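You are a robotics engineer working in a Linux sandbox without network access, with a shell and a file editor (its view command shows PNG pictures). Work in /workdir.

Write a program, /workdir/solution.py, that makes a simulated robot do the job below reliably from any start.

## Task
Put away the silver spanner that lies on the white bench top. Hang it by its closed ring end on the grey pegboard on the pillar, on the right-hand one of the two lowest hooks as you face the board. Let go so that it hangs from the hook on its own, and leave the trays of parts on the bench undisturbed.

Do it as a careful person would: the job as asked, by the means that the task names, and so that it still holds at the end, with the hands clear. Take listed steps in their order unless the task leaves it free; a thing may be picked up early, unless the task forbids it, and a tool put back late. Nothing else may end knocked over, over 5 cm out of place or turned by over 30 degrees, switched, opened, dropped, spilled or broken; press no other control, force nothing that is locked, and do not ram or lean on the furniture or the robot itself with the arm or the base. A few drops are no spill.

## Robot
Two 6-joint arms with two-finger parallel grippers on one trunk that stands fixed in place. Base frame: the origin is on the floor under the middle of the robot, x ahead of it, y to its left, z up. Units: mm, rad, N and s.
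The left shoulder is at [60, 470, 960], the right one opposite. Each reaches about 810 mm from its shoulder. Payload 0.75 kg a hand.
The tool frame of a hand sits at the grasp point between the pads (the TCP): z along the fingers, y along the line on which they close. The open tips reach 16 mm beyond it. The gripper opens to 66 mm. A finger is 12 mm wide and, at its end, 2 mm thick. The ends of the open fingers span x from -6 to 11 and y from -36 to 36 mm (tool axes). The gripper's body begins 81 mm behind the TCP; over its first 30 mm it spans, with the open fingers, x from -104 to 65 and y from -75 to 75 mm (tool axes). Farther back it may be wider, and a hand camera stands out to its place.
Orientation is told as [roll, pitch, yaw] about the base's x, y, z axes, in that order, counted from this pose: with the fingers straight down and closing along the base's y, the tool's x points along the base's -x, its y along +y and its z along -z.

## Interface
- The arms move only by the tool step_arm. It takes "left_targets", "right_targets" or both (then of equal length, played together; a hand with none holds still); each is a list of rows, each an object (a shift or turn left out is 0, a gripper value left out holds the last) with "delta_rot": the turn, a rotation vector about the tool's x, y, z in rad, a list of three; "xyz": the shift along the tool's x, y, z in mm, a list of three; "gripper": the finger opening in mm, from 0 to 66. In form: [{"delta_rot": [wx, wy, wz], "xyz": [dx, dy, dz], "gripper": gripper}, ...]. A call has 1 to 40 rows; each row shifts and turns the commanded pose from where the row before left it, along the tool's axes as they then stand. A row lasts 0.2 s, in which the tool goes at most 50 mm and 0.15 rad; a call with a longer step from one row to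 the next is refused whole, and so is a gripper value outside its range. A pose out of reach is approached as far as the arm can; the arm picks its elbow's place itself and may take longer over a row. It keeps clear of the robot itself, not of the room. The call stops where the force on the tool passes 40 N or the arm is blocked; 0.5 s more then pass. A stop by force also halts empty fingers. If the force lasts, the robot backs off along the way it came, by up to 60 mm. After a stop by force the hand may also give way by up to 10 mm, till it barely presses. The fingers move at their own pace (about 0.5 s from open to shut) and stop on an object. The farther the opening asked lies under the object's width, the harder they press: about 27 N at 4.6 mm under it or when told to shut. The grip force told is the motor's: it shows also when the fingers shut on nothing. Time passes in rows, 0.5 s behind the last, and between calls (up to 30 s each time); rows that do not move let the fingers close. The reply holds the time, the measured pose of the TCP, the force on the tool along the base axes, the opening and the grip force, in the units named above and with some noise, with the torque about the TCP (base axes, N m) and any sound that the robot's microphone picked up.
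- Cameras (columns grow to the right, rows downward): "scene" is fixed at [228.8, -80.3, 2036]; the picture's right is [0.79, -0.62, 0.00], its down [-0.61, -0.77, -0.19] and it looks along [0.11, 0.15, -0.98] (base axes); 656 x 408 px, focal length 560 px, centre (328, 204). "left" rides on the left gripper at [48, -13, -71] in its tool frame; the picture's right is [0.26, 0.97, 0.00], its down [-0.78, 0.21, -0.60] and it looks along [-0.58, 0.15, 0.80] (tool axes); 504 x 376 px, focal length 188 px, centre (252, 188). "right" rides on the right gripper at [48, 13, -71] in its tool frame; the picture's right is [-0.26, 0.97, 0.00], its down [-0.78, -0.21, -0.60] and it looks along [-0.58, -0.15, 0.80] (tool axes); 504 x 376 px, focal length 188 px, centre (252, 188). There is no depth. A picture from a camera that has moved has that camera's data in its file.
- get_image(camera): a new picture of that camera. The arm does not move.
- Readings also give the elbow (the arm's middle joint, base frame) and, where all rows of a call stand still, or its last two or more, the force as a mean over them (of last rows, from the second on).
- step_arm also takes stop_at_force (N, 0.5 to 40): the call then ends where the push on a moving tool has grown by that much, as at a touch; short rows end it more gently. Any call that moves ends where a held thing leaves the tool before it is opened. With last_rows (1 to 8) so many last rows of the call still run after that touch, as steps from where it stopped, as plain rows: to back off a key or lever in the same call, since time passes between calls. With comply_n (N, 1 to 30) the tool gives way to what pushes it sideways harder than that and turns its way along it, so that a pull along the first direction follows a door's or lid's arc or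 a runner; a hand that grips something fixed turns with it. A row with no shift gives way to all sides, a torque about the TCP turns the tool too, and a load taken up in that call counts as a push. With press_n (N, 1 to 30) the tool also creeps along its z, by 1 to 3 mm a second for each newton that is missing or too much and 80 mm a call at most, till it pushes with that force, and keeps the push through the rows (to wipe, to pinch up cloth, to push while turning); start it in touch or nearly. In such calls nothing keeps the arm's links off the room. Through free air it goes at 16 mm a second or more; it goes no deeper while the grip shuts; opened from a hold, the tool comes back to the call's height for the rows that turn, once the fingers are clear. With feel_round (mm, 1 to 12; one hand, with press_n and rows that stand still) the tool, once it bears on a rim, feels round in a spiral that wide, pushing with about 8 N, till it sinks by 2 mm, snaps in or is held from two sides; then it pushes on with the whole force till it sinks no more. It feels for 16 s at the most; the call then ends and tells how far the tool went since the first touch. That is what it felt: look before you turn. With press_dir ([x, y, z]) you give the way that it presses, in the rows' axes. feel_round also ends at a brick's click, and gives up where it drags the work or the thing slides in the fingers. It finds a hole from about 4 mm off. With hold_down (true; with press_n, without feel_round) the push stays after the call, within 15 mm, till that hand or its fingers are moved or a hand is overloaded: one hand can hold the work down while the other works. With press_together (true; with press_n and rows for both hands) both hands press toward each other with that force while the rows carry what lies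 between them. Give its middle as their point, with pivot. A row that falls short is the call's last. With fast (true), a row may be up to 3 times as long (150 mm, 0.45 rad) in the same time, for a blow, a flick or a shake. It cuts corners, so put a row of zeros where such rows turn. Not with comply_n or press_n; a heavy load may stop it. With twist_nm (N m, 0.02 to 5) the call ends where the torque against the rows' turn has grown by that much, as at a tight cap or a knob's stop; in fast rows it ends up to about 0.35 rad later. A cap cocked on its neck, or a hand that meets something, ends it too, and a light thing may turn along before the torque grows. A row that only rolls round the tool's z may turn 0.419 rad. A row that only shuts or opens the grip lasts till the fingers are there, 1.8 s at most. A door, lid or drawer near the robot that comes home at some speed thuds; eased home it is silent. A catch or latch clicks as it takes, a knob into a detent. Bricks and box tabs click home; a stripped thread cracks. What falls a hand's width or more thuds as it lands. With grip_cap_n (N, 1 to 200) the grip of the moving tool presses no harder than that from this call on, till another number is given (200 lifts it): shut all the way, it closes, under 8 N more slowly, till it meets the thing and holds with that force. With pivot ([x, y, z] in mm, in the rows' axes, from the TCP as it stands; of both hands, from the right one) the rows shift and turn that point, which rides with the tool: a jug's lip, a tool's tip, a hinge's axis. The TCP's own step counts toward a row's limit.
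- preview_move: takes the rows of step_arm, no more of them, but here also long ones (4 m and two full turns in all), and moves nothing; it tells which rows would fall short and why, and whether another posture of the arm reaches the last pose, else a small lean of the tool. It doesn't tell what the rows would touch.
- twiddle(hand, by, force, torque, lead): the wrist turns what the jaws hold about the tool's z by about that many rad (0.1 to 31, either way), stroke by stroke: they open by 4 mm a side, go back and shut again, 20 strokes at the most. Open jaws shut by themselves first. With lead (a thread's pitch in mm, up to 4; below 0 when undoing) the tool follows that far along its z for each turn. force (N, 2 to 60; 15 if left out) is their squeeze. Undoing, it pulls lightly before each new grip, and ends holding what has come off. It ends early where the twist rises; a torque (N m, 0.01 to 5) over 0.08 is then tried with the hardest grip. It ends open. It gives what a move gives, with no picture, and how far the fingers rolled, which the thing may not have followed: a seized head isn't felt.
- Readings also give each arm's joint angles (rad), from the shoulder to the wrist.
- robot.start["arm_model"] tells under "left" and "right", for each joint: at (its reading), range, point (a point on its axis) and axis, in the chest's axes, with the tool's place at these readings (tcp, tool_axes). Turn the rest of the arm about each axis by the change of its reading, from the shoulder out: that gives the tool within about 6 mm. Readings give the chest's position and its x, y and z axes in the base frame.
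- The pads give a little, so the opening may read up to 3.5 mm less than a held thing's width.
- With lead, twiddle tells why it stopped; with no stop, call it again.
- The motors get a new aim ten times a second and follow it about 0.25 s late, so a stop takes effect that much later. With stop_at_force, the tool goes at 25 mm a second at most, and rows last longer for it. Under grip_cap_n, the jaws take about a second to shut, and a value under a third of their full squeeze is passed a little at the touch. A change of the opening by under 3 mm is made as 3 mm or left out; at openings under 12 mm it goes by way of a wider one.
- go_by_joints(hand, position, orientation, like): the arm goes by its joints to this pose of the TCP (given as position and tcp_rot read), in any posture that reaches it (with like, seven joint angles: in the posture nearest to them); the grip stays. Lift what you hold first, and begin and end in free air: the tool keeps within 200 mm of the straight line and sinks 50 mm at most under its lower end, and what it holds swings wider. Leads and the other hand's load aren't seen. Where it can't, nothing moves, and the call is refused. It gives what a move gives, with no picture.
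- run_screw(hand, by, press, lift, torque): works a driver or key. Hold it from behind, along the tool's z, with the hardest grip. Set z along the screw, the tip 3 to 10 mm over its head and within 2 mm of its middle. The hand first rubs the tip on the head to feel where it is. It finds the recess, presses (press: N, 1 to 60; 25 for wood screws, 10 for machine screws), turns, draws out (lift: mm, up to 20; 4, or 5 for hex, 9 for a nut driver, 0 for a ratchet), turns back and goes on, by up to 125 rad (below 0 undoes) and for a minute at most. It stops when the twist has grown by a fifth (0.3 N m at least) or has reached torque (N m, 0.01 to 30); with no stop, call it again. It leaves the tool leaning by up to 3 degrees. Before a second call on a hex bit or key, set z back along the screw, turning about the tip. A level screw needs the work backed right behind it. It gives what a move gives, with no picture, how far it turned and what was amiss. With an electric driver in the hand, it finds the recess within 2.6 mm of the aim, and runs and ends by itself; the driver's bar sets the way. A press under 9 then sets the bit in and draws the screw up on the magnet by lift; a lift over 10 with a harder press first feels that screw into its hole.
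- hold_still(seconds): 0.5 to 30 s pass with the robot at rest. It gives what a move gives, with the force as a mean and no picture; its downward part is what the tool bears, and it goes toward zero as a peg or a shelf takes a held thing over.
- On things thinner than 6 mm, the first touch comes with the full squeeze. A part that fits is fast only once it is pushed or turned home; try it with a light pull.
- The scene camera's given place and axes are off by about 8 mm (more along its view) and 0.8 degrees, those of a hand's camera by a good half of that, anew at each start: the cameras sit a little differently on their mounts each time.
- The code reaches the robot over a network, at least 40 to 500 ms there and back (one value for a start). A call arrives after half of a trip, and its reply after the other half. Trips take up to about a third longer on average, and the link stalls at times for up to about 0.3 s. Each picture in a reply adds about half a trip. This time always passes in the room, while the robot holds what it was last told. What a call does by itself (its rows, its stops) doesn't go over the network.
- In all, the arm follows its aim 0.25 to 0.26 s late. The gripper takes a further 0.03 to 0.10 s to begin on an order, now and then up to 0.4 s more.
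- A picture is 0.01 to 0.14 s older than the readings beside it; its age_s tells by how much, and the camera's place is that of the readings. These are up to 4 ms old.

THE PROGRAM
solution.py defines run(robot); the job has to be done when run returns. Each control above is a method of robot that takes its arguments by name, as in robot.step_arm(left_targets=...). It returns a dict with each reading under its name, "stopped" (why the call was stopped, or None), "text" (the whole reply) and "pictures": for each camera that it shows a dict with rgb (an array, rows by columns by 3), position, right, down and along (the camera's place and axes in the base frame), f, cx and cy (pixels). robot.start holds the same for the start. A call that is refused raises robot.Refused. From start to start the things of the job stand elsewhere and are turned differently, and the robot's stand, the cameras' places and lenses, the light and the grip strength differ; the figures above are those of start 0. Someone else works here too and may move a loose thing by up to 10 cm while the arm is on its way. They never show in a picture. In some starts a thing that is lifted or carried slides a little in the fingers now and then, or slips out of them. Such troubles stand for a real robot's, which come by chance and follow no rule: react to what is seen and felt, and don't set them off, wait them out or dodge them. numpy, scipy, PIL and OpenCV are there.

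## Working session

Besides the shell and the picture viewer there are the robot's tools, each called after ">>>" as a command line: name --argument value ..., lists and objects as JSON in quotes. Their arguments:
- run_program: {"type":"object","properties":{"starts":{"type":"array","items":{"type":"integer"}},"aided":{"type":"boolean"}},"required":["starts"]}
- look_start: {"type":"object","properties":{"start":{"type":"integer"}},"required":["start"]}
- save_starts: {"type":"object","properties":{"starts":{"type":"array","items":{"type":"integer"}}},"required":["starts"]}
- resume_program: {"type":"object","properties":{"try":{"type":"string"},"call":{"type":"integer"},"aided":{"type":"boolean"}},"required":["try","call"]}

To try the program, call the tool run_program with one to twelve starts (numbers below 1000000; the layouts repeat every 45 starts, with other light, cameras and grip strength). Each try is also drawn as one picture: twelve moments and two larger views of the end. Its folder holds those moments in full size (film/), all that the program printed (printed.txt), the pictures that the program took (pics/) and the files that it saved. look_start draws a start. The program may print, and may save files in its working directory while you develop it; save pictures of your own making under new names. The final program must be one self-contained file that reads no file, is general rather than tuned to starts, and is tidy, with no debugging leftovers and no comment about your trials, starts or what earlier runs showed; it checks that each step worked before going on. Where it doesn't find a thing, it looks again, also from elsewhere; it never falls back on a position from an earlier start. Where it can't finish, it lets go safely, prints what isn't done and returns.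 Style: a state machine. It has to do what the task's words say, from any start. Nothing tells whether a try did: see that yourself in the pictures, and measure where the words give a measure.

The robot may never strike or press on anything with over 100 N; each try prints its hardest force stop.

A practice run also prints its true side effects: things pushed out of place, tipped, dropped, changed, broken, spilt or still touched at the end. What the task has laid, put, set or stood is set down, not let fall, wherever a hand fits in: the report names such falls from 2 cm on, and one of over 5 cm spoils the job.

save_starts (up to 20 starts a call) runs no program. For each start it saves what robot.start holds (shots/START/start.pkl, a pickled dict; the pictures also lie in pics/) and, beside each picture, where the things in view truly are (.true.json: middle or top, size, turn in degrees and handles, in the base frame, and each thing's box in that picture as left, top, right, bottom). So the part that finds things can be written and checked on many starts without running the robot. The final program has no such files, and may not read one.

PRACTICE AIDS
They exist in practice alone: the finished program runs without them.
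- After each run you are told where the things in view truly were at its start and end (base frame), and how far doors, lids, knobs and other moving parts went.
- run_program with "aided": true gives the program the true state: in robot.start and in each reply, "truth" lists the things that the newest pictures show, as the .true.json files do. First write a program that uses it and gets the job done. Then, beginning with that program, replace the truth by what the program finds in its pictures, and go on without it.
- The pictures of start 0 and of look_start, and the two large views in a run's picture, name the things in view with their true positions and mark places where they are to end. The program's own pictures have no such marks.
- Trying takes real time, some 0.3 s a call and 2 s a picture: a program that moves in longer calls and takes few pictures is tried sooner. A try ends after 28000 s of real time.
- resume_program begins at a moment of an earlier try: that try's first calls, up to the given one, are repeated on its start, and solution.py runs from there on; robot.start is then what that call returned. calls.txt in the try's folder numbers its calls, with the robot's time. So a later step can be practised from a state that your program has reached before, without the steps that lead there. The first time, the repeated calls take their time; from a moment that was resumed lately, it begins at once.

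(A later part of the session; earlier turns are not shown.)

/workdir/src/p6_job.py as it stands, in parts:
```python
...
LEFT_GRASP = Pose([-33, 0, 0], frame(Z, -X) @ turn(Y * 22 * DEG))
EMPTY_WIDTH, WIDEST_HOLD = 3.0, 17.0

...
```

```bash
cd /workdir && cat src/p1_vision.py src/p2_spanner.py src/p3_board.py
```

```text
# ---------------------------------------------------------------- pictures and outlines

def camera_of(picture):
    axes = np.column_stack([picture["right"], picture["down"], picture["along"]])
    return Pose(picture["position"], Rotation.from_matrix(axes).as_matrix())


class View:
    """A picture with the pose of its camera (axes: right, down, along)."""

    def __init__(self, picture, camera=None):
        self.rgb = picture["rgb"]
        self.f, self.centre = picture["f"], np.array([picture["cx"], picture["cy"]])
        self.camera = camera or camera_of(picture)
        self.fields = {}

    def pixels(self, points, camera=None):
        camera = camera or self.camera
        local = (points - camera.p) @ camera.R
        return self.centre + self.f * local[..., :2] / np.maximum(local[..., 2:], 1.0)

    def rays(self, pixels, camera=None):
        local = (pixels - self.centre) / self.f
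        return np.column_stack([local, np.ones(len(local))]) @ (camera or self.camera).R.T

    def shows(self, points, margin=3):
        at = self.pixels(points)
        return np.all((at > margin) & (at < 2 * self.centre - margin), axis=-1)

    def brightness(self, points, camera=None):
        at = np.moveaxis(self.pixels(points, camera) - 0.5, -1, 0)[::-1]
        return ndimage.map_coordinates(self.rgb.mean(axis=2) + 5, at, order=1, mode="nearest")

    def flattened(self, plane, u, v):
        """The picture as it lies on a plane, sampled at these x and y of the plane."""
        points = plane @ np.stack([*np.meshgrid(u, v), np.zeros((len(v), len(u)))], axis=-1)
        at = (self.pixels(points) - 0.5).astype(np.float32)
        image = cv2.remap(self.rgb, at[..., 0], at[..., 1], cv2.INTER_CUBIC, borderMode=cv2.BORDER_REPLICATE)
        return image, self.shows(points)

    def match(self, outline, blur, camera=None):
        """For each piece of an outline, how well the picture has an edge along it (-1 to 1)."""
        if blur not in self.fields:
            self.fields[blur] = edge_field(self.rgb, blur)
        a, b = self.pixels(outline[0], camera), self.pixels(outline[1], camera)
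        at = np.moveaxis((a + b) / 2 - 0.5, -1, 0)[::-1]
        c, s = (ndimage.map_coordinates(part, at, order=1) for part in self.fields[blur])
        twice = 2 * np.arctan2(b[..., 1] - a[..., 1], b[..., 0] - a[..., 0])
        return -(c * np.cos(twice) + s * np.sin(twice))


def edge_field(rgb, blur):
    """Direction of the edges, as cosine and sine of twice the gradient's angle.

    Scaled by the contrast round about, since chrome may be lighter or darker than its background.
    """
    image = cv2.GaussianBlur(np.sqrt(rgb.astype(np.float32) + 10), (0, 0), 0.6)
    gx, gy = cv2.Scharr(image, -1, 1, 0) / 32, cv2.Scharr(image, -1, 0, 1) / 32
    xx, yy, xy = (cv2.GaussianBlur((a * b).mean(axis=2), (0, 0), blur) for a, b in ((gx, gx), (gy, gy), (gx, gy)))
    scale = 0.5 * (xx + yy) + 0.5 * cv2.GaussianBlur(xx + yy, (0, 0), 2.5 * blur + 1) + 0.004
    return 0.75 * (xx - yy) / scale, 1.5 * xy / scale


def pieces(*lines, step=2.0):
    """Cut polylines into short pieces: an array of their starts and one of their ends."""
    starts, ends = [], []
    for line in map(np.array, lines):
        way = np.r_[0, np.cumsum(np.linalg.norm(np.diff(line, axis=0), axis=1))]
        even = np.linspace(0, way[-1], max(2, round(way[-1] / step) + 1))
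        points = np.column_stack([np.interp(even, way, part) for part in line.T])
        starts.append(points[:-1])
        ends.append(points[1:])
    return np.array([np.vstack(starts), np.vstack(ends)])


def arc(x, radius, begin=0, end=360):
    angle = np.linspace(begin, end, 73) * DEG
    return np.column_stack([x + radius * np.cos(angle), radius * np.sin(angle), 0 * angle])


def climb(score, start, steps):
    """The nearest maximum of a score, and its value."""
    simplex = np.vstack([start, start + np.diag(steps)])
    best = minimize(lambda x: -score(x), start, method="Nelder-Mead",
                    options={"initial_simplex": simplex, "xatol": 0.03, "fatol": 1e-4, "maxfev": 90 * len(start)})
    return best.x, -best.fun


# The ends of the open fingers as the hand's camera sees them, in the tool frame.
FINGER_END = np.array([[-11.4, 35.7, -18], [-0.35, 33, 16.6], [9.4, 33.3, 16.6], [13.8, 45.3, -7]])
FINGER_EDGES = pieces(FINGER_END, FINGER_END * [1, -1, 1], step=1.5)


def true_mount(view, mount):
    """Where a hand's camera sits in the tool frame, by where it sees the open fingers."""
    def score(shift, blur):
        return view.match(FINGER_EDGES, blur, mount.shifted(shift)).mean()

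    shift = max(map(np.array, itertools.product(range(-12, 13, 2), range(-12, 13, 2), (-6.0, 0.0, 6.0))),
                key=lambda shift: score(shift, 2.0))
    for blur in (2.0, 0.8):
        shift, _ = climb(lambda shift: score(shift, blur), shift, np.full(3, blur))
    return mount.shifted(shift)


# ---------------------------------------------------------------- the spanner

# Its frame: origin in the middle, x from the ring to the open end, z along the ring's bore.
RING = np.array([-76.7, 0, 0])
BORE_RADIUS, HALF_HEIGHT = 7.3, 4.1
SHAFT_SIDE = np.array([[-65, 6.9, 0], [-55, 5.9, 0], [-25, 5.7, 0], [5, 5.9, 0], [35, 6.7, 0], [47, 7.5, 0], [58, 9, 0]])
SHAFT = pieces(SHAFT_SIDE, SHAFT_SIDE * [1, -1, 1], step=3.0)
RIM, BORE = pieces(arc(RING[0], 10.2), step=1.5), pieces(arc(RING[0], BORE_RADIUS), step=1.5)
HEAD = pieces(arc(72, 14.4, 40, 320), [[81, 6.6, 0], *arc(73, 6.6, 90, 270), [81, -6.6, 0]])
BEYOND_ENDS = pieces(*([[96 * end, side, 0], [150 * end, side, 0]] for end in (1, -1) for side in (6, -6)), step=3.0)

Fit = namedtuple("Fit", "pose score shaft ring head")


def ring_outline(eye):
    """The ring's edges that show from a place in the spanner's frame."""
    face = np.sign(eye[2]) * HALF_HEIGHT * Z
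    rim, bore = (RIM - face).mean(axis=0), (BORE - face).mean(axis=0)
    outside = np.sum((eye - rim) * (rim - RING) * [1, 1, 0], axis=1) > 0
    mouth = bore + (eye - bore) * 2 * HALF_HEIGHT / (abs(eye[2]) + HALF_HEIGHT)
    inside = np.linalg.norm(mouth - face - RING, axis=1) < BORE_RADIUS
    return np.concatenate([RIM + face, BORE + face, RIM[:, outside] - face, BORE[:, inside] - face], axis=1)


def spanner_outline(view, pose):
    """The spanner's edges that a view shows, and for each of shaft, ring and head their weights."""
    eye = pose.inverse() @ view.camera.p
    parts = [SHAFT, ring_outline(eye), HEAD + 2 * np.sign(eye[2]) * Z]
    outline = np.concatenate(parts, axis=1)
    weights = block_diag(*(np.full(part.shape[1], 1 / part.shape[1]) for part in parts))
    return outline, weights * view.shows(pose @ outline[0], margin=5)


def fit_spanner(view, guess, depth, tilts, trust=(1, 1, 1)):
    """Refine a pose. It may stray by about `depth` along the line of sight and `tilts` about its x and y."""
    axes = frame(guess.p - view.camera.p, guess.R[:, 0])

    def pose(x):
        return Pose(guess.p + axes @ (x[:3] * [1, 1, 3]), guess.R @ turn(x[3:] / [20, 40, 70]))

    def score(x):
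        stray = (3 * x[2] / depth) ** 2 + np.sum((x[3:5] / [20, 40] / tilts) ** 2)
        return view.match(pose(x) @ outline, blur) @ shares - 0.006 * stray

    x = np.zeros(6)
    for blur in (2.4, 1.3, 0.8):
        outline, weights = spanner_outline(view, pose(x))
        shares = trust @ weights / max(np.sum(trust @ weights), 0.5)
        x, _ = climb(score, x, np.full(6, 0.8 * blur))
    matches = view.match(pose(x) @ outline, blur)
    return Fit(pose(x), matches @ shares, *(weights @ matches / np.maximum(weights.sum(axis=1), 0.5)))


def lying_guesses(view, middle, span, grain, count):
    """The level poses within `span` of a point, and as high, that look most like the spanner."""
    axis = np.arange(-span - 90, span + 90, grain)
    image, shown = view.flattened(Pose(middle + 2 * Z), axis, axis)
    field = [part * shown for part in edge_field(image, 1.0)]
    parts = [SHAFT, RIM, BORE, HEAD, BEYOND_ENDS]
    outline = np.concatenate(parts, axis=1)
    weights = np.concatenate([np.full(part.shape[1], share / part.shape[1])
                              for part, share in zip(parts, (0.4, 0.15, 0.15, 0.3, -0.3))])
    half = int(152 / grain) + 1
    best, best_heading = np.full(shown.shape, -1.0), np.zeros(shown.shape)
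    for heading in np.arange(0, 360, 2.5) * DEG:
        a, b = (outline @ turn(Z * heading).T)[..., :2]
        column, row = np.round((a + b) / 2 / grain + half).astype(int).T
        twice = 2 * np.arctan2(*(b - a).T[::-1])
        score = np.zeros(shown.shape)
        for part, sign in zip(field, (np.cos(twice), np.sin(twice))):
            kernel = np.zeros((2 * half + 1, 2 * half + 1), np.float32)
            np.add.at(kernel, (row, column), -sign * weights)
            score += cv2.filter2D(part, -1, kernel, borderType=cv2.BORDER_CONSTANT)
        best_heading[score > best] = heading
        best = np.maximum(best, score)
    within = np.abs(axis) <= span
    rows, columns = np.nonzero((best == ndimage.maximum_filter(best, int(30 / grain))) & within & within[:, None])
    return [Pose(middle + [axis[columns[i]], axis[rows[i]], 0], turn(Z * best_heading[rows[i], columns[i]]))
            for i in np.argsort(-best[rows, columns])[:count]]


def fit_lying(view, guess):
    """Refine the pose of a spanner that lies flat."""
    fit = fit_spanner(view, guess, 6, (2 * DEG, 1.5 * DEG))
    return fit._replace(pose=Pose(fit.pose.p, frame(Z, fit.pose.R[:, 0])))


def find_lying(view, middle, span, grain, count):
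    """Fits of the spanner lying round about a point, the best first.

    All its parts have to show, and the ground should be alike on both its sides, unlike at an edge.
    """
    def judged(fit):
        left, right = (view.brightness(fit.pose @ (np.outer(range(-55, 50, 5), X) + side * Y)) for side in (14, -14))
        alike = np.mean(np.abs(np.log(left / right)) < 0.4)
        return fit._replace(score=(2 * fit.score + min(fit.shaft, fit.ring, fit.head)) / 3 * (0.6 + 0.4 * alike))

    fits = [best_of(judged(fit_lying(view, guess @ turned(Z * end))) for end in (0, np.pi))
            for guess in lying_guesses(view, middle, span, grain, count)]
    return sorted(fits, key=lambda fit: -fit.score)


def follow_lying(view, guess):
    """Fit the lying spanner again, within a finger's width of where it was seen."""
    outline, weights = spanner_outline(view, guess)
    near = [guess @ Pose([x, y, 0]) for x in range(-12, 13, 3) for y in range(-12, 13)]
    return fit_lying(view, max(near, key=lambda pose: view.match(pose @ outline, 1.3) @ weights.sum(axis=0)))


def find_held(view, guess, span, pivot=None):
    """Fits of the spanner in the air: first of its ring, within `span` of the guess, and from that of the rest.

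    If the camera's own hand holds it, the fingers hide much, but the shaft runs through the `pivot` between them.
    """
    ring = guess @ RING
    distance = norm(ring - view.camera.p)
    across = np.arange(-span, span + 0.1, distance / 110)
    along = np.arange(-span, span + 0.1, distance / 22)
    grid = np.stack(np.meshgrid(across, across, along, indexing="ij"), axis=-1)
    grid[..., :2] *= 1 + grid[..., 2:] / distance
    shifts = grid @ frame(ring - view.camera.p, guess.R[:, 0]).T
    face = (guess @ ring_outline(guess.inverse() @ view.camera.p))[:, :RIM.shape[1] + BORE.shape[1]:2]
    scores = np.array([view.match(face[:, None, None] + layer[:, :, None], 1.3).mean(axis=-1) for layer in shifts])
    peaks = scores == ndimage.maximum_filter(scores, 5)
    fits = []
    for shift in shifts[peaks][np.argsort(-scores[peaks])[:3]]:
        pose = guess.shifted(shift)
        if pivot is None:
            outline, weights = spanner_outline(view, pose)
            poses = [swung(pose, pitch * DEG, yaw * DEG) for pitch in range(-30, 31, 3) for yaw in range(-8, 9)]
            pose = max(poses, key=lambda pose: view.match(pose @ outline, 1.3) @ weights.sum(axis=0))
            fits.append(fit_spanner(view, pose, 15, (5 * DEG, 15 * DEG)))
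        else:
            fit = fit_spanner(view, through(pose, pivot), 15, (3 * DEG, 1.5 * DEG), trust=(0.4, 1, 0.1))
            fits.append(fit._replace(pose=through(fit.pose, pivot)))
    return fits


def best_of(fits):
    return max(fits, key=lambda fit: fit.score, default=Fit(None, 0, 0, 0, 0))


def swung(pose, pitch, yaw=0.0):
    """The spanner turned about its ring."""
    return pose @ Pose(RING, turn([0, pitch, yaw])) @ Pose(-RING)


def through(pose, point):
    """The spanner pitched about its ring so that its shaft runs level with a point."""
    x, _, z = pose.inverse() @ point - RING
    return swung(pose, -np.arctan2(z, x))
# ---------------------------------------------------------------- the pegboard

# Its frame has the base's axes and lies in its face, at the hole in its lower right corner.
PITCH = 25.0


def dark_spots(rgb):
    """Pixels at the middles of small spots that are darker than all round them."""
    grey = np.log(cv2.cvtColor(rgb, cv2.COLOR_RGB2GRAY).astype(np.float32) + 8)
    strength = 0
    for size in (1.2, 2.0, 3.2):
        soft = cv2.GaussianBlur(grey, (0, 0), size)
        xx, yy, xy = (cv2.Sobel(soft, -1, i, j) / 4 for i, j in ((2, 0), (0, 2), (1, 1)))
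        strength = np.maximum(strength, size ** 2 * np.sqrt(np.maximum(xx * yy - xy ** 2, 0)) * (xx > 0))
    s = cv2.GaussianBlur(strength, (0, 0), 1.0)
    soft = cv2.GaussianBlur(grey, (0, 0), 0.8)
    rings = (np.abs(np.hypot(*np.mgrid[-r:r + 1, -r:r + 1]) - r) < 0.6 for r in (3, 5, 8, 12))
    apart = np.max([cv2.erode(soft, ring.astype(np.uint8)) for ring in rings], axis=0) > soft + 0.12
    v, u = np.add(np.nonzero(((s == ndimage.maximum_filter(s, 7)) & (s > 0.05) & apart)[3:-3, 3:-3]), 3)

    def peak(before, after):
        return (after - before) / (2 * (2 * s[v, u] - after - before) + 1e-9)

    return np.column_stack([u + peak(s[v, u - 1], s[v, u + 1]), v + peak(s[v - 1, u], s[v + 1, u])]) + 0.5


def match_holes(view, spots, camera, slack, reach=np.inf):
    """The spots that lie within `slack` mm of a hole, among other such spots, and those holes."""
    rays = view.rays(spots, camera)
    hits = camera.p - rays * camera.p[0] / np.maximum(rays[:, :1], 0.05)
    holes = np.round(hits / PITCH) * PITCH
    near = (np.linalg.norm(hits - holes, axis=1) < slack) & (np.linalg.norm(holes, axis=1) < reach)
    spots, holes = spots[near], holes[near]
    company = cKDTree(np.unique(holes, axis=0)).query_ball_point(holes, 1.5 * PITCH, return_length=True) >= 4
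    return spots[company], holes[company]


def fit_holes(view, spots, guess, stages):
    """The camera's pose before the board and the holes that it sees, or None if they are too few."""
    camera = guess
    for slack, reach in stages:
        seen, holes = match_holes(view, spots, camera, slack, reach)
        if len(holes) < 8:
            return None

        def misses(x):
            moved = camera.nudged(x, 200)
            return np.r_[(view.pixels(holes, moved) - seen).ravel(), moved.gap(guess, 10)[3:]]

        camera = camera.nudged(least_squares(misses, np.zeros(6), loss="soft_l1", f_scale=0.5).x, 200)
    return camera, holes


def find_holes(view, least=40):
    """As fit_holes, with at least so many holes, from the camera's rough axes alone.

    The frame then lies at any one of the holes.
    """
    spots = dark_spots(view.rgb)
    rays = view.rays(spots)
    ahead = rays[:, 0] > 0.25 * np.linalg.norm(rays, axis=1)
    spots, slopes = spots[ahead], rays[ahead] / rays[ahead, :1]
    if len(spots) < least:
        return None
    tree = cKDTree(slopes)
    step = np.median(tree.query(slopes, 5)[0][:, 1:], axis=1)
    square = np.array(list(itertools.product([0], (-1, 0, 1), (-1, 0, 1))))
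    uneven = tree.query(slopes[:, None] + step[:, None, None] * square)[0].max(axis=1) / step
    stages = [(7, 40), (6, 60), (5, 90), (4, 140), (4, 220), (3, 400), (3, 600)]
    fits = [fit_holes(view, spots, Pose(-slopes[i] * PITCH / step[i], view.camera.R), stages)
            for i in np.argsort(uneven)[:4]]
    return max((fit for fit in fits if fit and len(fit[1]) >= least), key=lambda fit: len(fit[1]), default=None)


def on_plain_ground(view, camera, holes):
    """Those of the holes that have an even surface all round, unlike spots at the board's edge."""
    around = holes[:, None] + np.array(list(itertools.product([0], (-7, 7), (-7, 7))))
    grey = view.brightness(around, camera)
    return holes[grey.max(axis=1) < 1.3 * grey.min(axis=1)]


def hole_range(holes):
    """Lowest and highest y and z of the columns and rows that have several holes."""
    holes = np.unique(holes, axis=0)
    filled = [[line for line in set(part) if np.sum(part == line) >= 4] or [0.0] for part in holes.T]
    return np.array([min(lines) for lines in filled]), np.array([max(lines) for lines in filled])


# A hook's wire from the hole that holds it: down the board, out along the rod, and up the tip.
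HOOK = np.array([[-4.0, 0, 0], [-5, 0, -20], [-82, 0, -15], [-92, 0, 3]])
HOOK_AXIS = pieces(HOOK[:2], HOOK[1:3], HOOK[2:], step=3.0)
WIRE_RADIUS = 2.5


def off_wire(point):
    """How far a point, given from a hook's root, is from the middle of its wire."""
    return float(np.linalg.norm(pieces(HOOK, step=0.5)[0] - point, axis=1).min())


def hook_score(views, root, blur=0.8):
    """How well the sides of a hook's wire show, with its root at this pose."""
    axis = root @ HOOK_AXIS
    total = weight = 0
    for view in views:
        sight = axis[0] - view.camera.p
        across = np.cross(axis[1] - axis[0], sight)
        length = np.linalg.norm(across, axis=1)
        seen = length / np.sum(sight ** 2, axis=1) * view.shows(axis[0])
        for side in (WIRE_RADIUS, -WIRE_RADIUS):
            total += view.match(axis + side * across / length[:, None], blur) @ seen
            weight += seen.sum()
    return total / (weight + 0.02)


def find_hook(views, holes):
    """The root of the rightmost hook in the lowest row of hooks, or None."""
    _, (_, width, height) = hole_range(holes)
    roots = np.array(list(itertools.product([0], np.arange(0, width + 1, PITCH), np.arange(0, height + 1, PITCH))))
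    scores = np.array([hook_score(views, Pose(root)) for root in roots])
    hooks = roots[scores > max(0.25, 0.55 * scores.max())]
    return min(hooks, key=lambda root: (root[2], root[1]), default=None)
```

```bash
cd /workdir && cat dev/mk.sh dev/devlog.py dev/brief.py dev/t21.py; ls runs | tail -20
```

```text
#!/bin/bash
cd /workdir; cat src/p[0-9]*.py dev/devlog.py "$@" > solution.py; python3 -c "import ast;ast.parse(open('solution.py').read())"
# ---- development only
import pickle, time
np.set_printoptions(linewidth=200,suppress=True,precision=2)
ARMS=[]; LOG=[]; TEXT=[]; THINGS={}; TAG=['']; CLOCK=[0]
def note(*a): TEXT.append(f'[{CLOCK[0]:.0f}] '+' '.join(str(np.round(x,2)) if isinstance(x,(float,np.ndarray)) else str(x) for x in a))
def savelog():
    pickle.dump(LOG,open('log.pkl','wb')); open('log.txt','w').write('\n'.join(TEXT)+'\n')
class Spy:
    def __init__(s,robot):
        s._r=robot; s.start=robot.start; s.Refused=robot.Refused; s._t(robot.start)
    def _t(s,r):
        s.last=r
        if 't' in r: CLOCK[0]=r['t']
        for t in r.get('truth',[]) or []: THINGS[t['name']]=t
        return r
    def __getattr__(s,n): return lambda **k: s._t(getattr(s._r,n)(**k))
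_follow=Arm.follow
def _f(self,path,learn=True):
    try: _follow(self,path,learn)
    finally:
        g=self.forward(path[-1])
        note('  mv',self.hand[0],len(path),g.p.round(),'err',(self.pose.p-g.p).round(1),(turn_vector(self.pose.R@g.R.T)/DEG).round(1),'q',self.q.round(2),'lag',((self.q-self.aim)*1000).round(),'F',np.round(self.robot.last.get(self.hand+'_ft_force',[0,0,0])),'w',self.width)
Arm.follow=_f
_look=Arm.look
def _l(self):
    v=_look(self); r=self.robot.last
    sp=[t for t in r.get('truth',[]) or [] if t['name']=='spanner']
    LOG.append(dict(tag=TAG[0],hand=self.hand,pic=r['pictures'][self.hand],q=self.q,offsets=self.offsets,tool=(self.pose.p,self.pose.R),cam=(v.camera.p,v.camera.R),width=self.width,sp=sp[0] if sp else None,load=self.load and (self.load.p,self.load.R),t=CLOCK[0],other=[((a.pose.p,a.pose.R),a.load and (a.load.p,a.load.R)) for a in ARMS if a is not self]))
    note('look',len(LOG)-1,self.hand,TAG[0],*([sp[0]['centre'],sp[0]['yaw'],sp[0].get('tilt')] if sp else []))
    return v
Arm.look=_l
def _wrap(cls,name,fmt):
    f=getattr(cls,name)
    def g(self,*a,**k):
        if fmt is None: TAG[0]=name; note('==',name); SEQ.append(name)
        r=f(self,*a,**k)
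        if fmt: note('  ',name,*fmt(self,r,*a))
        return r
    g.__name__=name; setattr(cls,name,g)
def _wrapf(name,fmt):
    f=globals()[name]
    def g(*a,**k):
        r=f(*a,**k); note('  ',name,*fmt(r,*a)); return r
    globals()[name]=g
SEQ=[]
def _fit(f):
    if LOG: LOG[-1].setdefault('fits',[]).append((f.pose.p,f.pose.R,f.score))
    return [f.pose.p.round(1),round(float(np.degrees(np.arctan2(f.pose.R[1,0],f.pose.R[0,0])))),np.array(f[1:])]
for n in 'find_board find_hook find_spanner slide_to_edge lower_on_rod pick_up pull_closer hand_over go_to_hook thread let_go check_hanging recover give_up'.split(): _wrap(Job,n,None)
_wrap(Job,'see_ring',lambda s,r:['stage',s.stage,'err',(r-THREADING[s.stage][0]).round(1),'aside',norm(np.cross(r-THREADING[s.stage][0],UP_TIP)),'wire',off_wire(r),'inhand',(s.left.load@RING).round(1),s.left.load.R[:,0],'drift',(s.hook@HOOK[3]-s.room.corner-[0,75,225]-HOOK[3]).round(1)])
_wrap(Job,'see_inset',lambda s,r,v:[r])
_wrap(Job,'plan_touch',lambda s,r,a,c:[r[0],r[2]])
_wrap(Room,'sight_board',lambda s,r,a:[r,s.corner,a.offsets/DEG,len(s.sightings[-1].holes) if r else 0])
_wrap(Arm,'settle',lambda s,r:[s.hand,s.q])
_wrap(Arm,'grip',lambda s,r,w:[s.hand,w,s.width])
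_wrapf('find_hook',lambda r,v,h:[r,r is not None and hook_score(v,Pose(r))])
_wrapf('find_lying',lambda r,*a:[x for f in r[:3] for x in _fit(f)+['|']])
_wrapf('follow_lying',lambda r,*a:_fit(r))
_nl=Job.note_load
def _n(self,holder,fit,plain):
    if fit.pose:
        g=holder.pose@holder.load
        note('   held',holder.hand[0],*_fit(fit),'ring off',(fit.pose@RING-g@RING).round(1),'ang',fit.pose.angle_to(g)/DEG,'pads',(fit.pose.inverse()@holder.pose.p).round(1),'x',(holder.pose.inverse()@fit.pose).R[:,0])
    return _nl(self,holder,fit,plain)
Job.note_load=_n
_print=print
def print(*a): _print(*a); note('PRINT',*a)
def run(robot):
    job=Job(Spy(robot)); ARMS[:]=[job.left,job.right]
    try: job.run()
    finally: _print(' '.join(s[:9] for s in SEQ),f't={CLOCK[0]:.0f}'); savelog()
import sys,re,glob
for d in sorted(sum((glob.glob(f'runs/{a}*') for a in sys.argv[1:]),[])):
    try: lines=open(d+'/log.txt').read().split('\n')
    except FileNotFoundError: continue
    s=int(d.split('start')[1]); out=[]; sp=None; last=None; worst=0; wire=0; tries=0
    for l in lines:
        m=re.search(r'look \d+ right \w+ \[([^\]]*)\] (\S+)',l)
        if m: sp=(list(map(float,m[1].split(','))),float(m[2]))
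        if 'see_inset' in l: out.append(f"in{float(l.split()[-1]):.0f}"+(f"({sp[0][0]:.0f},{sp[1]:.0f}°)" if sp else ''))
        if '== pull' in l: out.append('PULL')
        m=re.search(r'grip (\w)\w+ 0 ([\d.]+)',l)
        if m: out.append(m[1]+m[2])
        m=re.search(r'stage (\d+) err \[([^\]]*)\] aside ([\d.]+) wire ([\d.]+) inhand \[([^\]]*)\]',l)
        if m:
            st=int(m[1]); v=list(map(float,m[5].split()))
            if last is None or abs(v[0]-last[0])>1.5 or abs(v[2]-last[2])>2: out.append(f'h{st}:{v[0]:.0f},{v[2]:.0f}'); last=v
            if st==3: out.append(f'a{float(m[3]):.1f}')
            if st>=4: out.append(f'{float(m[3] if st==4 else m[4]):.1f}')
        if 'PRINT' in l: out.append('['+l.split('PRINT')[1].strip().replace('Trouble in ','!')[:70]+']')
    print(d[5:],*out)
# offline: bring the spanner to the edge and lift it, with a perfect arm, from displaced places
exec(open('dev/lib.py').read())
from multiprocessing import Pool
class Rb: Refused=KeyError
ST={}
def fake_follow(self,path,learn=True):
    self.q=path[-1]
    if ST.get('hold') is not None: ST['sp']=self.pose@ST['hold']
def fake_grip(self,w):
    self.width=max(w,13)
    ST['hold']=self.pose.inverse()@ST['sp'] if w==0 else None
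    if w: ST['sp']=Pose([*ST['sp'].p[:2],804],frame(Z,ST['sp'].R[:,0]))
Arm.settle=lambda s:None; Arm.follow=fake_follow; Arm.grip=fake_grip; Arm.look=lambda s:1
Job.see_lying=lambda s:None
Job.touch_down=staticmethod(lambda arm,pose,start=8: arm.move(pose))
def case(k):
    rng=np.random.default_rng(k); s=k%30
    rb=Rb(); rb.start=START; J=Job(rb); room=J.room; out=[]
    T={t['name']:t for t in truth(s)}; h=T['bottom right pegboard hook']['top']; sp=T['spanner']
    if k>=180:
        d=np.array([rng.choice([-50,0,50]),rng.choice([-50,0,50]),0]); d[0]=min(d[0],479-h[0]); d[1]=min(d[1],191-h[1]); h=(h+d).tolist(); sp['centre']=sp['centre']+d*[.5,.5,0]+[d[0]/2,0,0]; sp['yaw']=rng.uniform(-180,180)
    room.corner=corner=np.array([h[0]+54,h[1]-75,1016.5]); room.boxes=room.furniture()
    while 1:
        a=rng.uniform(0,2*np.pi); p=np.array(sp['centre'])+rng.uniform(30,100)*np.array([np.cos(a),np.sin(a),0]); P=Pose(p,turn(Z*(sp['yaw']+rng.normal()*8)*DEG))
        ends=P@np.outer([-87,87],X)
        if p[0]>h[0]+72+25 and ends[:,0].max()<h[0]+335 and ends[:,1].max()<h[1]-130: break
    ST.update(sp=P,hold=None)
    J.right.offsets=rng.normal(size=6)*[.5,.5,.5,2,1,2]*DEG
    try:
        J.park(J.left)
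        for n in range(12):
            J.lying=ST['sp']
            if J.overlook(J.lying.p,235,J.lying.R[:,0]) is None: raise Trouble('no view')
            J.inset=(J.lying@BALANCE)[0]-h[0]-72; out.append(f'{J.inset:.0f}/{np.degrees(np.arctan2(J.lying.R[1,0],J.lying.R[0,0])):.0f}')
            shift,angle=J.way_to_edge()
            if shift[0] > -8 and abs(shift[1]) < 30 and abs(angle) < 25 * DEG:
                J.pick_up(); out.append(f'lift{J.right.pose.p[0]-h[0]-72:.0f}c{room.cost(J.right,J.right.q):.0f}'); break
            nxt=J.slide_to_edge()
            if nxt==J.pull_closer: out.append('P'); J.pull_closer(); ST['sp']=J.lying
        else: out.append('LOOP')
    except Trouble as e: out.append('TROUBLE '+str(e))
    return f'{k} s{s} h{h[:2]} {p.round()[:2]} '+' '.join(out)
START=start(0)
if __name__=='__main__':
    a=list(map(int,sys.argv[1:]))
    with Pool(2) as P:
        for r in P.imap(case,range(a[0]) if len(a)==1 else a): print(r,flush=True)
039_start13
039_start14
039_start2
039_start21
039_start26
039_start4
039_start6
039_start9
040_start0
040_start11
040_start14
040_start15
040_start16
040_start17
040_start19
040_start22
040_start23
040_start24
040_start25
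040_start27
```

```bash
cd /workdir && sed -i 's/EMPTY_WIDTH, WIDEST_HOLD = 3.0, 17.0/EMPTY_WIDTH, WIDEST_HOLD = 3.0, 19.0/' src/p6_job.py && cp -r src bak/src5 && dev/mk.sh && echo ok
```

```text
ok
```

>>> run_program --starts '[3,5,7,8,10,13,18,20,28,29,26,9]' --aided true

```text
start 3: the program ran to its end; ended at 286 s after 129 calls; force stops 0; side effects: none; picture: runs/041_start3/film.png
truly, at the start (base frame, mm): spanner middle [651.0, -341.0, 804.0], turned 57.0 degrees; bottom right pegboard hook top [429.0, 141.0, 1227.0], turned -90.0 degrees
truly, at the end (base frame, mm): spanner middle [432.0, 142.0, 1145.0], turned 168.0 degrees; bottom right pegboard hook top [429.0, 141.0, 1227.0], turned -90.0 degrees; machine fan switch middle [682.0, -10.0, 1255.0], turned to -0.0 degrees (shut 0.0, open 90.0)
truly, parts that move: machine fan switch turns from 0 (shut) to 90 (open) degrees: -0 at the start, -0 to -0 on the way, -0 at the end
The spanner hangs on the hook.
find_boar find_hook find_span slide_to_ find_span slide_to_ find_span pick_up hand_over go_to_hoo thread lower_on_ let_go check_han t=286

start 5: the program ran to its end; ended at 633 s after 213 calls; force stops 0; side effects: spanner on the floor; picture: runs/041_start5/film.png
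truly, at the start (base frame, mm): spanner middle [655.0, -222.0, 804.0], turned 85.0 degrees; bottom right pegboard hook top [379.0, 141.0, 1227.0], turned -90.0 degrees
truly, at the end (base frame, mm): spanner middle [933.0, -152.0, 4.0], turned 134.0 degrees; bottom right pegboard hook top [379.0, 141.0, 1227.0], turned -90.0 degrees
truly, parts that move: machine fan switch turns from 0 (shut) to 90 (open) degrees: -0 at the start, -0 to -0 on the way, -0 at the end; arbor press ram slides from 0 (shut) to 86 (open) mm: -0 at the start, -0 to -0 on the way, -0 at the end; air press power switch turns from 0 (shut) to 90 (open) degrees: 0 at the start, 0 to 0 on the way, 0 at the end; arbor press lever turns from 0 (shut) to 100 (open) degrees: -0 at the start, -0 to -0 on the way, -0 at the end; air press left button slides from 0 (shut) to 4 (open) mm: -0 at the start, -0 to -0 on the way, -0 at the end; air press ram slides from 0 (shut) to 78 (open) mm: -0 at the start, -0 to -0 on the way, -0 at the end; air press right button slides from 0 (shut) to 4 (open) mm: -0 at the start, -0 to -0 on the way, -0 at the end
Trouble in hand_over: the right arm was stopped in row 16 (right hand): the held thing left the tool; the commanded pose is now the measured one.
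Trouble in find_spanner: the spanner is not to be seen.
Trouble in find_spanner: the spanner is not to be seen.
Trouble in find_spanner: the spanner is not to be seen.
Trouble in find_spanner: the spanner is not to be seen.
Trouble in find_spanner: the spanner is not to be seen.
Trouble in find_spanner: the spanner is not to be seen.
Trouble in find_spanner: the spanner is not to be seen.
Not done: the spanner is not seen to hang on the hook.
find_boar find_hook find_span slide_to_ pull_clos find_span slide_to_ find_span slide_to_ find_span pick_up hand_over recover find_span recover find_span recover find_span recover find_span recover find_span recover find_span recover find_span recover give_up t=632

start 7: the program ran to its end; ended at 283 s after 127 calls; force stops 0; side effects: none; picture: runs/041_start7/film.png
truly, at the start (base frame, mm): spanner middle [612.0, -288.0, 804.0], turned 152.0 degrees; bottom right pegboard hook top [429.0, 91.0, 1227.0], turned -90.0 degrees
truly, at the end (base frame, mm): spanner middle [433.0, 92.0, 1144.0], turned 170.0 degrees; bottom right pegboard hook top [429.0, 91.0, 1227.0], turned -90.0 degrees; machine fan switch middle [682.0, -60.0, 1255.0], turned to -0.0 degrees (shut 0.0, open 90.0)
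truly, parts that move: machine fan switch turns from 0 (shut) to 90 (open) degrees: -0 at the start, -0 to -0 on the way, -0 at the end; aisle fan switch turns from 0 (shut) to 90 (open) degrees: 0 at the start, 0 to 0 on the way, 0 at the end
The spanner hangs on the hook.
find_boar find_hook find_span slide_to_ find_span slide_to_ find_span pick_up hand_over go_to_hoo thread lower_on_ let_go check_han t=282

start 8: the program ran to its end; ended at 330 s after 147 calls; force stops 0; side effects: none; picture: runs/041_start8/film.png
truly, at the start (base frame, mm): spanner middle [614.0, -308.0, 804.0], turned 116.0 degrees; bottom right pegboard hook top [429.0, 41.0, 1227.0], turned -90.0 degrees
truly, at the end (base frame, mm): spanner middle [436.0, 41.0, 1144.0], turned 175.0 degrees; bottom right pegboard hook top [429.0, 41.0, 1227.0], turned -90.0 degrees; machine fan switch middle [682.0, -110.0, 1255.0], turned to -0.0 degrees (shut 0.0, open 90.0)
truly, parts that move: machine fan switch turns from 0 (shut) to 90 (open) degrees: -0 at the start, -0 to -0 on the way, -0 at the end; aisle fan switch turns from 0 (shut) to 90 (open) degrees: 0 at the start, 0 to 0 on the way, 0 at the end
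Trouble in pick_up: the right arm was stopped in row 4 (right hand): the held thing left the tool; the commanded pose is now the measured one.
The spanner hangs on the hook.
find_boar find_hook find_span slide_to_ find_span slide_to_ find_span pick_up recover find_span pick_up hand_over go_to_hoo thread lower_on_ let_go check_han t=329

start 10: the program ran to its end; ended at 346 s after 148 calls; force stops 0; side effects: none; picture: runs/041_start10/film.png
truly, at the start (base frame, mm): spanner middle [624.0, -246.0, 804.0], turned -73.0 degrees; bottom right pegboard hook top [379.0, 91.0, 1227.0], turned -90.0 degrees
truly, at the end (base frame, mm): spanner middle [385.0, 92.0, 1145.0], turned 136.0 degrees; bottom right pegboard hook top [379.0, 91.0, 1227.0], turned -90.0 degrees; machine fan switch middle [632.0, -60.0, 1255.0], turned to -0.0 degrees (shut 0.0, open 90.0)
truly, parts that move: machine fan switch turns from 0 (shut) to 90 (open) degrees: -0 at the start, -0 to -0 on the way, -0 at the end
The spanner hangs on the hook.
find_boar find_hook find_span slide_to_ pull_clos find_span slide_to_ find_span slide_to_ find_span pick_up hand_over go_to_hoo thread lower_on_ let_go check_han t=346

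start 13: the program ran to its end; ended at 364 s after 147 calls; force stops 0; side effects: none; picture: runs/041_start13/film.png
truly, at the start (base frame, mm): spanner middle [689.0, -262.0, 804.0], turned 89.0 degrees; bottom right pegboard hook top [479.0, 91.0, 1227.0], turned -90.0 degrees
truly, at the end (base frame, mm): spanner middle [484.0, 92.0, 1145.0], turned 156.0 degrees; bottom right pegboard hook top [479.0, 91.0, 1227.0], turned -90.0 degrees; machine fan switch middle [732.0, -60.0, 1255.0], turned to -0.0 degrees (shut 0.0, open 90.0)
truly, parts that move: machine fan switch turns from 0 (shut) to 90 (open) degrees: -0 at the start, -0 to -0 on the way, -0 at the end; aisle fan switch turns from 0 (shut) to 90 (open) degrees: 0 at the start, 0 to 0 on the way, 0 at the end
The spanner hangs on the hook.
find_boar find_hook find_span slide_to_ pull_clos find_span slide_to_ find_span slide_to_ find_span pick_up hand_over go_to_hoo thread lower_on_ let_go check_han t=364

start 18: the program ran to its end; ended at 295 s after 147 calls; force stops 0; side effects: none; picture: runs/041_start18/film.png
truly, at the start (base frame, mm): spanner middle [584.0, -78.0, 804.0], turned 142.0 degrees; bottom right pegboard hook top [379.0, 191.0, 1227.0], turned -90.0 degrees
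truly, at the end (base frame, mm): spanner middle [382.0, 191.0, 1145.0], turned 176.0 degrees; bottom right pegboard hook top [379.0, 191.0, 1227.0], turned -90.0 degrees; machine fan switch middle [632.0, 40.0, 1255.0], turned to -0.0 degrees (shut 0.0, open 90.0)
truly, parts that move: machine fan switch turns from 0 (shut) to 90 (open) degrees: -0 at the start, -0 to -0 on the way, -0 at the end; aisle fan switch turns from 0 (shut) to 90 (open) degrees: 0 at the start, 0 to 0 on the way, 0 at the end
The spanner hangs on the hook.
find_boar find_hook find_span slide_to_ pull_clos find_span slide_to_ find_span slide_to_ find_span pick_up hand_over go_to_hoo thread lower_on_ let_go check_han t=295

start 20: the program ran to its end; ended at 284 s after 124 calls; force stops 0; side effects: none; picture: runs/041_start20/film.png
truly, at the start (base frame, mm): spanner middle [640.0, -242.0, 804.0], turned 134.0 degrees; bottom right pegboard hook top [429.0, 141.0, 1227.0], turned -90.0 degrees
truly, at the end (base frame, mm): spanner middle [435.0, 142.0, 1144.0], turned 154.0 degrees; bottom right pegboard hook top [429.0, 141.0, 1227.0], turned -90.0 degrees; machine fan switch middle [682.0, -10.0, 1255.0], turned to -0.0 degrees (shut 0.0, open 90.0)
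truly, parts that move: machine fan switch turns from 0 (shut) to 90 (open) degrees: -0 at the start, -0 to -0 on the way, -0 at the end
The spanner hangs on the hook.
find_boar find_hook find_span slide_to_ find_span slide_to_ find_span pick_up hand_over go_to_hoo thread lower_on_ let_go check_han t=284

start 28: the program ran to its end; ended at 367 s after 156 calls; force stops 0; side effects: none; picture: runs/041_start28/film.png
truly, at the start (base frame, mm): spanner middle [706.0, -290.0, 804.0], turned 91.0 degrees; bottom right pegboard hook top [429.0, 141.0, 1227.0], turned -90.0 degrees
truly, at the end (base frame, mm): spanner middle [433.0, 141.0, 1145.0], turned 177.0 degrees; bottom right pegboard hook top [429.0, 141.0, 1227.0], turned -90.0 degrees
truly, parts that move: machine fan switch turns from 0 (shut) to 90 (open) degrees: -0 at the start, -0 to -0 on the way, -0 at the end
Trouble in slide_to_edge: the spanner is no longer where it lay.
The spanner hangs on the hook.
find_boar find_hook find_span slide_to_ pull_clos find_span slide_to_ find_span slide_to_ recover find_span slide_to_ find_span pick_up hand_over go_to_hoo thread lower_on_ let_go check_han t=367

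start 29: the program ran to its end; ended at 332 s after 164 calls; force stops 0; side effects: none; picture: runs/041_start29/film.png
truly, at the start (base frame, mm): spanner middle [691.0, -314.0, 804.0], turned 68.0 degrees; bottom right pegboard hook top [429.0, 141.0, 1227.0], turned -90.0 degrees
truly, at the end (base frame, mm): spanner middle [433.0, 142.0, 1144.0], turned 171.0 degrees; bottom right pegboard hook top [429.0, 141.0, 1227.0], turned -90.0 degrees; machine fan switch middle [682.0, -10.0, 1255.0], turned to -0.0 degrees (shut 0.0, open 90.0)
truly, parts that move: machine fan switch turns from 0 (shut) to 90 (open) degrees: -0 at the start, -0 to -0 on the way, -0 at the end
Trouble in slide_to_edge: the spanner is no longer where it lay.
The spanner hangs on the hook.
find_boar find_hook find_span slide_to_ pull_clos find_span slide_to_ find_span slide_to_ recover find_span slide_to_ find_span pick_up hand_over go_to_hoo thread lower_on_ let_go check_han t=332

start 26: the program ran to its end; ended at 308 s after 154 calls; force stops 0; side effects: none; picture: runs/041_start26/film.png
truly, at the start (base frame, mm): spanner middle [658.0, -257.0, 804.0], turned 96.0 degrees; bottom right pegboard hook top [429.0, 91.0, 1227.0], turned -90.0 degrees
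truly, at the end (base frame, mm): spanner middle [432.0, 91.0, 1144.0], turned 174.0 degrees; bottom right pegboard hook top [429.0, 91.0, 1227.0], turned -90.0 degrees; machine fan switch middle [682.0, -60.0, 1255.0], turned to -0.0 degrees (shut 0.0, open 90.0)
truly, parts that move: machine fan switch turns from 0 (shut) to 90 (open) degrees: -0 at the start, -0 to -0 on the way, -0 at the end
The spanner hangs on the hook.
find_boar find_hook find_span slide_to_ pull_clos find_span slide_to_ find_span slide_to_ find_span pick_up hand_over go_to_hoo thread lower_on_ let_go check_han t=308

start 9: the program ran to its end; ended at 320 s after 131 calls; force stops 0; side effects: none; picture: runs/041_start9/film.png
truly, at the start (base frame, mm): spanner middle [602.0, -368.0, 804.0], turned -113.0 degrees; bottom right pegboard hook top [429.0, 141.0, 1227.0], turned -90.0 degrees
truly, at the end (base frame, mm): spanner middle [434.0, 142.0, 1144.0], turned 165.0 degrees; bottom right pegboard hook top [429.0, 141.0, 1227.0], turned -90.0 degrees; machine fan switch middle [682.0, -10.0, 1255.0], turned to -0.0 degrees (shut 0.0, open 90.0)
truly, parts that move: machine fan switch turns from 0 (shut) to 90 (open) degrees: -0 at the start, -0 to -0 on the way, -0 at the end; aisle fan switch turns from 0 (shut) to 90 (open) degrees: 0 at the start, 0 to 0 on the way, 0 at the end
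The spanner hangs on the hook.
find_boar find_hook find_span slide_to_ find_span slide_to_ find_span pick_up hand_over go_to_hoo thread lower_on_ let_go check_han t=320
```

```bash
cd /workdir && python3 dev/brief.py 041; grep -n "== pick_up" runs/041_start5/log.txt; awk '/== pick_up/{f=1} f{print; n++} n>40{exit}' runs/041_start5/log.txt | cut -c1-260
```

```text
041_start10 in169(624,-73°) PULL in73(523,-73°) r12.8 in43(501,178°) r12.8 in19(476,178°) r14.5 l11.7 h0:41,17 a2.7 a1.8 1.3 0.3 0.3 1.1 1.2 1.6 0.4 0.4 3.0 [The spanner hangs on the hook.]
041_start13 in149(689,89°) PULL in58(606,80°) r12.5 in38(594,176°) r13.2 in18(574,-178°) r14.7 l11.8 h0:39,17 a0.9 1.8 1.0 2.6 1.2 h8:40,15 2.1 3.2 4.1 3.6 3.5 [The spanner hangs on the hook.]
041_start18 in121(584,142°) PULL in78(534,142°) r13.3 in49(505,-175°) r13.3 in16(472,180°) r15.0 l10.2 h0:40,16 a1.2 1.6 1.0 1.5 h7:40,14 1.4 1.2 2.0 1.5 1.5 2.9 [The spanner hangs on the hook.]
041_start20 in132(640,134°) r13.2 in57(564,-165°) r13.2 in21(526,-179°) r15.1 l9.8 h0:41,13 a0.5 0.6 1.4 1.7 0.5 0.4 2.2 2.1 1.5 3.0 [The spanner hangs on the hook.]
041_start26 in155(658,96°) PULL in57(559,98°) r12.8 in42(550,-179°) r13.1 in17(522,-179°) r15.5 l10.1 h0:41,14 a3.2 a2.4 a0.5 0.8 0.3 1.4 1.6 0.8 2.2 3.8 2.3 3.4 [The spanner hangs on the hook.]
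041_start28 in199(706,91°) PULL in74(574,91°) r12.8 in39(549,178°) [!slide_to_edge: the spanner is no longer where it lay.] in39(544,-176°) r13.0 in20(525,178°) r14.2 l10.2 h0:39,16 a2.0 a1.2 0.3 1.3 1.1 1.0 2.0 1.4 1.6 3.3 2.6 [The spanner hangs on the hook.]
041_start29 in198(691,68°) PULL in98(593,78°) r12.5 in31(539,176°) [!slide_to_edge: the spanner is no longer where it lay.] in48(555,177°) r13.3 in20(526,-179°) r16.4 l11.7 h0:39,16 h3:39,13 a2.7 a1.0 4.2 h5:39,11 1.8 3.4 2.3 2.4 3.4 1.9 2.4 3.1 [The spanner hangs on the hook.]
041_start3 in155(651,57°) r12.5 in33(539,175°) r12.8 in22(528,-180°) r15.4 l11.6 h0:37,12 a1.7 1.8 0.7 3.7 2.5 3.0 0.8 2.3 3.1 2.8 [The spanner hangs on the hook.]
041_start5 in208(655,85°) PULL in110(556,83°) r13.0 in33(491,-178°) r13.3 in21(476,-178°) r16.6 [!hand_over: the right arm was stopped in row 16 (right hand): the held] r0.0 [!find_spanner: the spanner is not to be seen.] [!find_spanner: the spanner is not to be seen.] [!find_spanner: the spanner is not to be seen.] [!find_spanner: the spanner is not to be seen.] [!find_spanner: the spanner is not to be seen.] [!find_spanner: the spanner is not to be seen.] [!find_spanner: the spanner is not to be seen.] [Not done: the spanner is not seen to hang on the hook.]
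041_start7 in97(612,152°) r12.8 in60(565,179°) r13.3 in17(525,179°) r13.9 l10.0 h0:42,13 a0.3 1.7 2.5 3.5 2.2 h8:42,11 2.4 2.6 h10:43,8 4.9 3.8 h11:42,10 4.9 [The spanner hangs on the hook.]
041_start8 in114(614,116°) r12.8 in42(548,-171°) r12.8 in20(523,-179°) r15.9 [!pick_up: the right arm was stopped in row 4 (right hand): the held th] r0.0 in20(523,176°) r16.5 l10.4 h0:39,15 a3.0 a1.3 0.4 0.5 2.8 2.4 2.6 h9:40,12 3.8 1.8 1.4 h11:39,16 3.7 [The spanner hangs on the hook.]
041_start9 in96(602,-113°) r13.1 in56(563,-180°) r13.1 in19(524,-180°) r14.6 l10.0 h0:42,16 h2:42,14 a1.2 0.8 1.4 3.5 1.2 1.9 1.2 1.3 2.8 4.4 [The spanner hangs on the hook.]
122:[202] == pick_up
[202] == pick_up
[202]    plan_touch 0.03 [0.58 0.43 1.61 0.06 1.1  0.54]
[206]    grip right 52 51.8
[208]   mv r 6 [ 437. -227.  867.] err [-0.4  0.1  1.3] [-0.2 -0.1 -0.1] q [0.58 0.43 1.61 0.06 1.1  0.54] lag [-4. 42. -6.  3. 10. -1.] F [14.  8. -3.] w 51.8
[208] look 17 right pick_up [476.0, -211.0, 803.0] -178.0 2
[208]    follow_lying [ 480.3 -219.1  804.5] -179 [0.58 0.53 0.54 0.66]
[211]   mv r 7 [ 440. -220.  833.] err [-1.3 -0.1 -0.1] [-0.  -0.  -0.4] q [0.59 0.51 1.62 0.06 1.02 0.55] lag [-3.  4. -0. -4.  7.  8.] F [ 1. -2.  5.] w 51.8
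[211] look 18 right pick_up [476.0, -211.0, 803.0] -178.0 2
[211]    follow_lying [ 480. -220.  803.] -179 [0.6  0.62 0.54 0.63]
[214]   mv r 10 [ 439. -221.  806.] err [0.3 1.6 1.1] [ 0.1 -0.2 -0.1] q [0.59 0.56 1.63 0.06 0.95 0.55] lag [ 6.  3. -3. -4.  7. 10.] F [1. 2. 6.] w 51.8
[214] look 19 right pick_up [476.0, -211.0, 803.0] -178.0 2
[214]    follow_lying [ 479.5 -219.9  802.5] -179 [0.64 0.77 0.52 0.62]
[216]    grip right 0 16.6
[219]   mv r 7 [ 440. -220.  838.] err [-0.  -0.6 -2.3] [-0.1  0.3 -0.2] q [0.59 0.51 1.61 0.07 1.03 0.55] lag [ 1. 47.  6. -0.  2.  4.] F [  0.  -1. -10.] w 16.6
[221]   mv r 7 [ 512. -220.  885.] err [-0.1 -0.4 -2.9] [ 0.   0.  -0.2] q [0.51 0.64 1.2  0.07 1.3  0.47] lag [ 2.  8. 12.  1. -6.  8.] F [-19.  -9.  -3.] w 16.2
[221] == hand_over
[223]    grip left 48 47.9
[227]   mv l 14 [  63.   74. 1198.] err [-0.5 -0.2  1.7] [-0.2 -0.2 -0. ] q [ 1.88 -0.45  2.25 -1.97  0.7  -1.16] lag [ 0. 24. -1.  9.  5. -3.] F [ -5. -12.   3.] w 47.9
[231]   mv r 18 [ 526. -125.  883.] err [ 0.6 -0.   1.7] [-0.1  0.2 -0.2] q [ 0.65  0.47  1.75 -0.21  0.05  0.61] lag [ -3.  45.  -5.  63.  16. -57.] F [13. 12. -7.] w 16.2
[237]    settle right [ 0.77  0.26  1.87 -0.32 -0.5   0.5 ]
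[237]   mv r 35 [ 229.  -73. 1283.] err [ 229.4   34.4 -230.7] [-40.9  39.9 -28.1] q [ 0.77  0.26  1.87 -0.32 -0.5   0.5 ] lag [ 0.  5. -0. -2.  1. -0.] F [0. 0. 4.] w 0.0
[237] PRINT Trouble in hand_over: the right arm was stopped in row 16 (right hand): the held thing left the tool; the commanded pose is now the measured one.
[237] == recover
[238]    grip right 0 0.0
[240]    grip right 48 47.9
[240] == find_spanner
[244]   mv l 17 [ 250.  260. 1130.] err [-1.4 -1.3  0.3] [-0.   0.  -0.3] q [ 1.53 -0.5   2.18 -1.18  1.48 -1.47] lag [11. 25. 13.  0.  3.  5.] F [ 1. -4. -6.] w 47.9
[246]    grip right 66 65.9
[251]   mv r 23 [ 477. -243.  954.] err [ 1.1 -0.9 -1.2] [-0.2 -0.6 -0.3] q [0.44 0.54 1.15 0.22 1.61 0.38] lag [  2.   4.  19.  -2. -16.   3.] F [-7. -3.  0.] w 65.9
[251] look 20 right find_spanner [933.0, -152.0, 4.0] 134.0 179
[251]    find_lying [ 588.7 -126.3  798.4] 22 [0.17 0.91 0.11 0.09] | [ 449.8 -105.2  802. ] 89 [0.15 0.5  0.16 0.19] |
[256]   mv r 9 [ 480. -263. 1079.] err [ 2.2 -4.6  2.9] [-1.3 -1.1 -0.1] q [ 0.46  0.17  1.29  0.04  1.39 -0.04] lag [-2. 39. -4.  1. 11.  4.] F [14.  7.  6.] w 65.9
[256] look 21 right find_spanner [933.0, -152.0, 4.0] 134.0 179
[256]    find_lying [ 733.5 -489.5  802.3] -92 [0.23 0.69 0.29 0.35] | [ 824.2 -383.8  807. ] 114 [0.23 0.24 0.29 0.41] | [ 746.4 -278.2  796.9] 87 [0.22 0.58 0.27 0.42] |
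[261]   mv r 7 [ 489. -413. 1089.] err [-4.9  1.8 -0.4] [0.3 0.7 0.4] q [ 0.14  0.11  1.34  0.08  1.51 -0.04] lag [ 4. 32.  6. -3. -7.  1.] F [14.  4.  3.] w 65.9
[261] look 22 right find_spanner [933.0, -152.0, 4.0] 134.0 179
[261]    find_lying [ 866.7 -523.5  810.2] 96 [0.27 0.84 0.27 0.47] | [ 892.7 -279.   797.2] 93 [0.26 0.76 0.19 0.34] | [ 895.2 -279.   795.3] 94 [0.25 0.76 0.19 0.34] |
[268]   mv r 20 [ 757. -495.  913.] err [ 2.3  0.3 -1.1] [ 0.4 -0.6  0.3] q [ 0.1   0.87  0.97 -0.84  0.64 -0.78] lag [ 2.  6. 18.  2.  1.  8.] F [-13.  -1.   3.] w 65.9
[268] look 23 right find_spanner [933.0, -152.0, 4.0] 134.0 179
[268]    find_lying [ 751.5 -471.5  810.6] 143 [0.21 0.31 0.45 0.21] | [ 834.9 -507.1  812.4] 97 [0.18 0.4  0.25 0.22] |
[275]   mv r 18 [ 524. -211. 1053.] err [-0.2  0.4 -4.2] [ 0.4  0.9 -1.3] q [ 0.51  0.29  1.27  0.08  1.13 -0.02] lag [-2. 40.  5. -1. -7. -2.] F [17.  8.  3.] w 65.9
```

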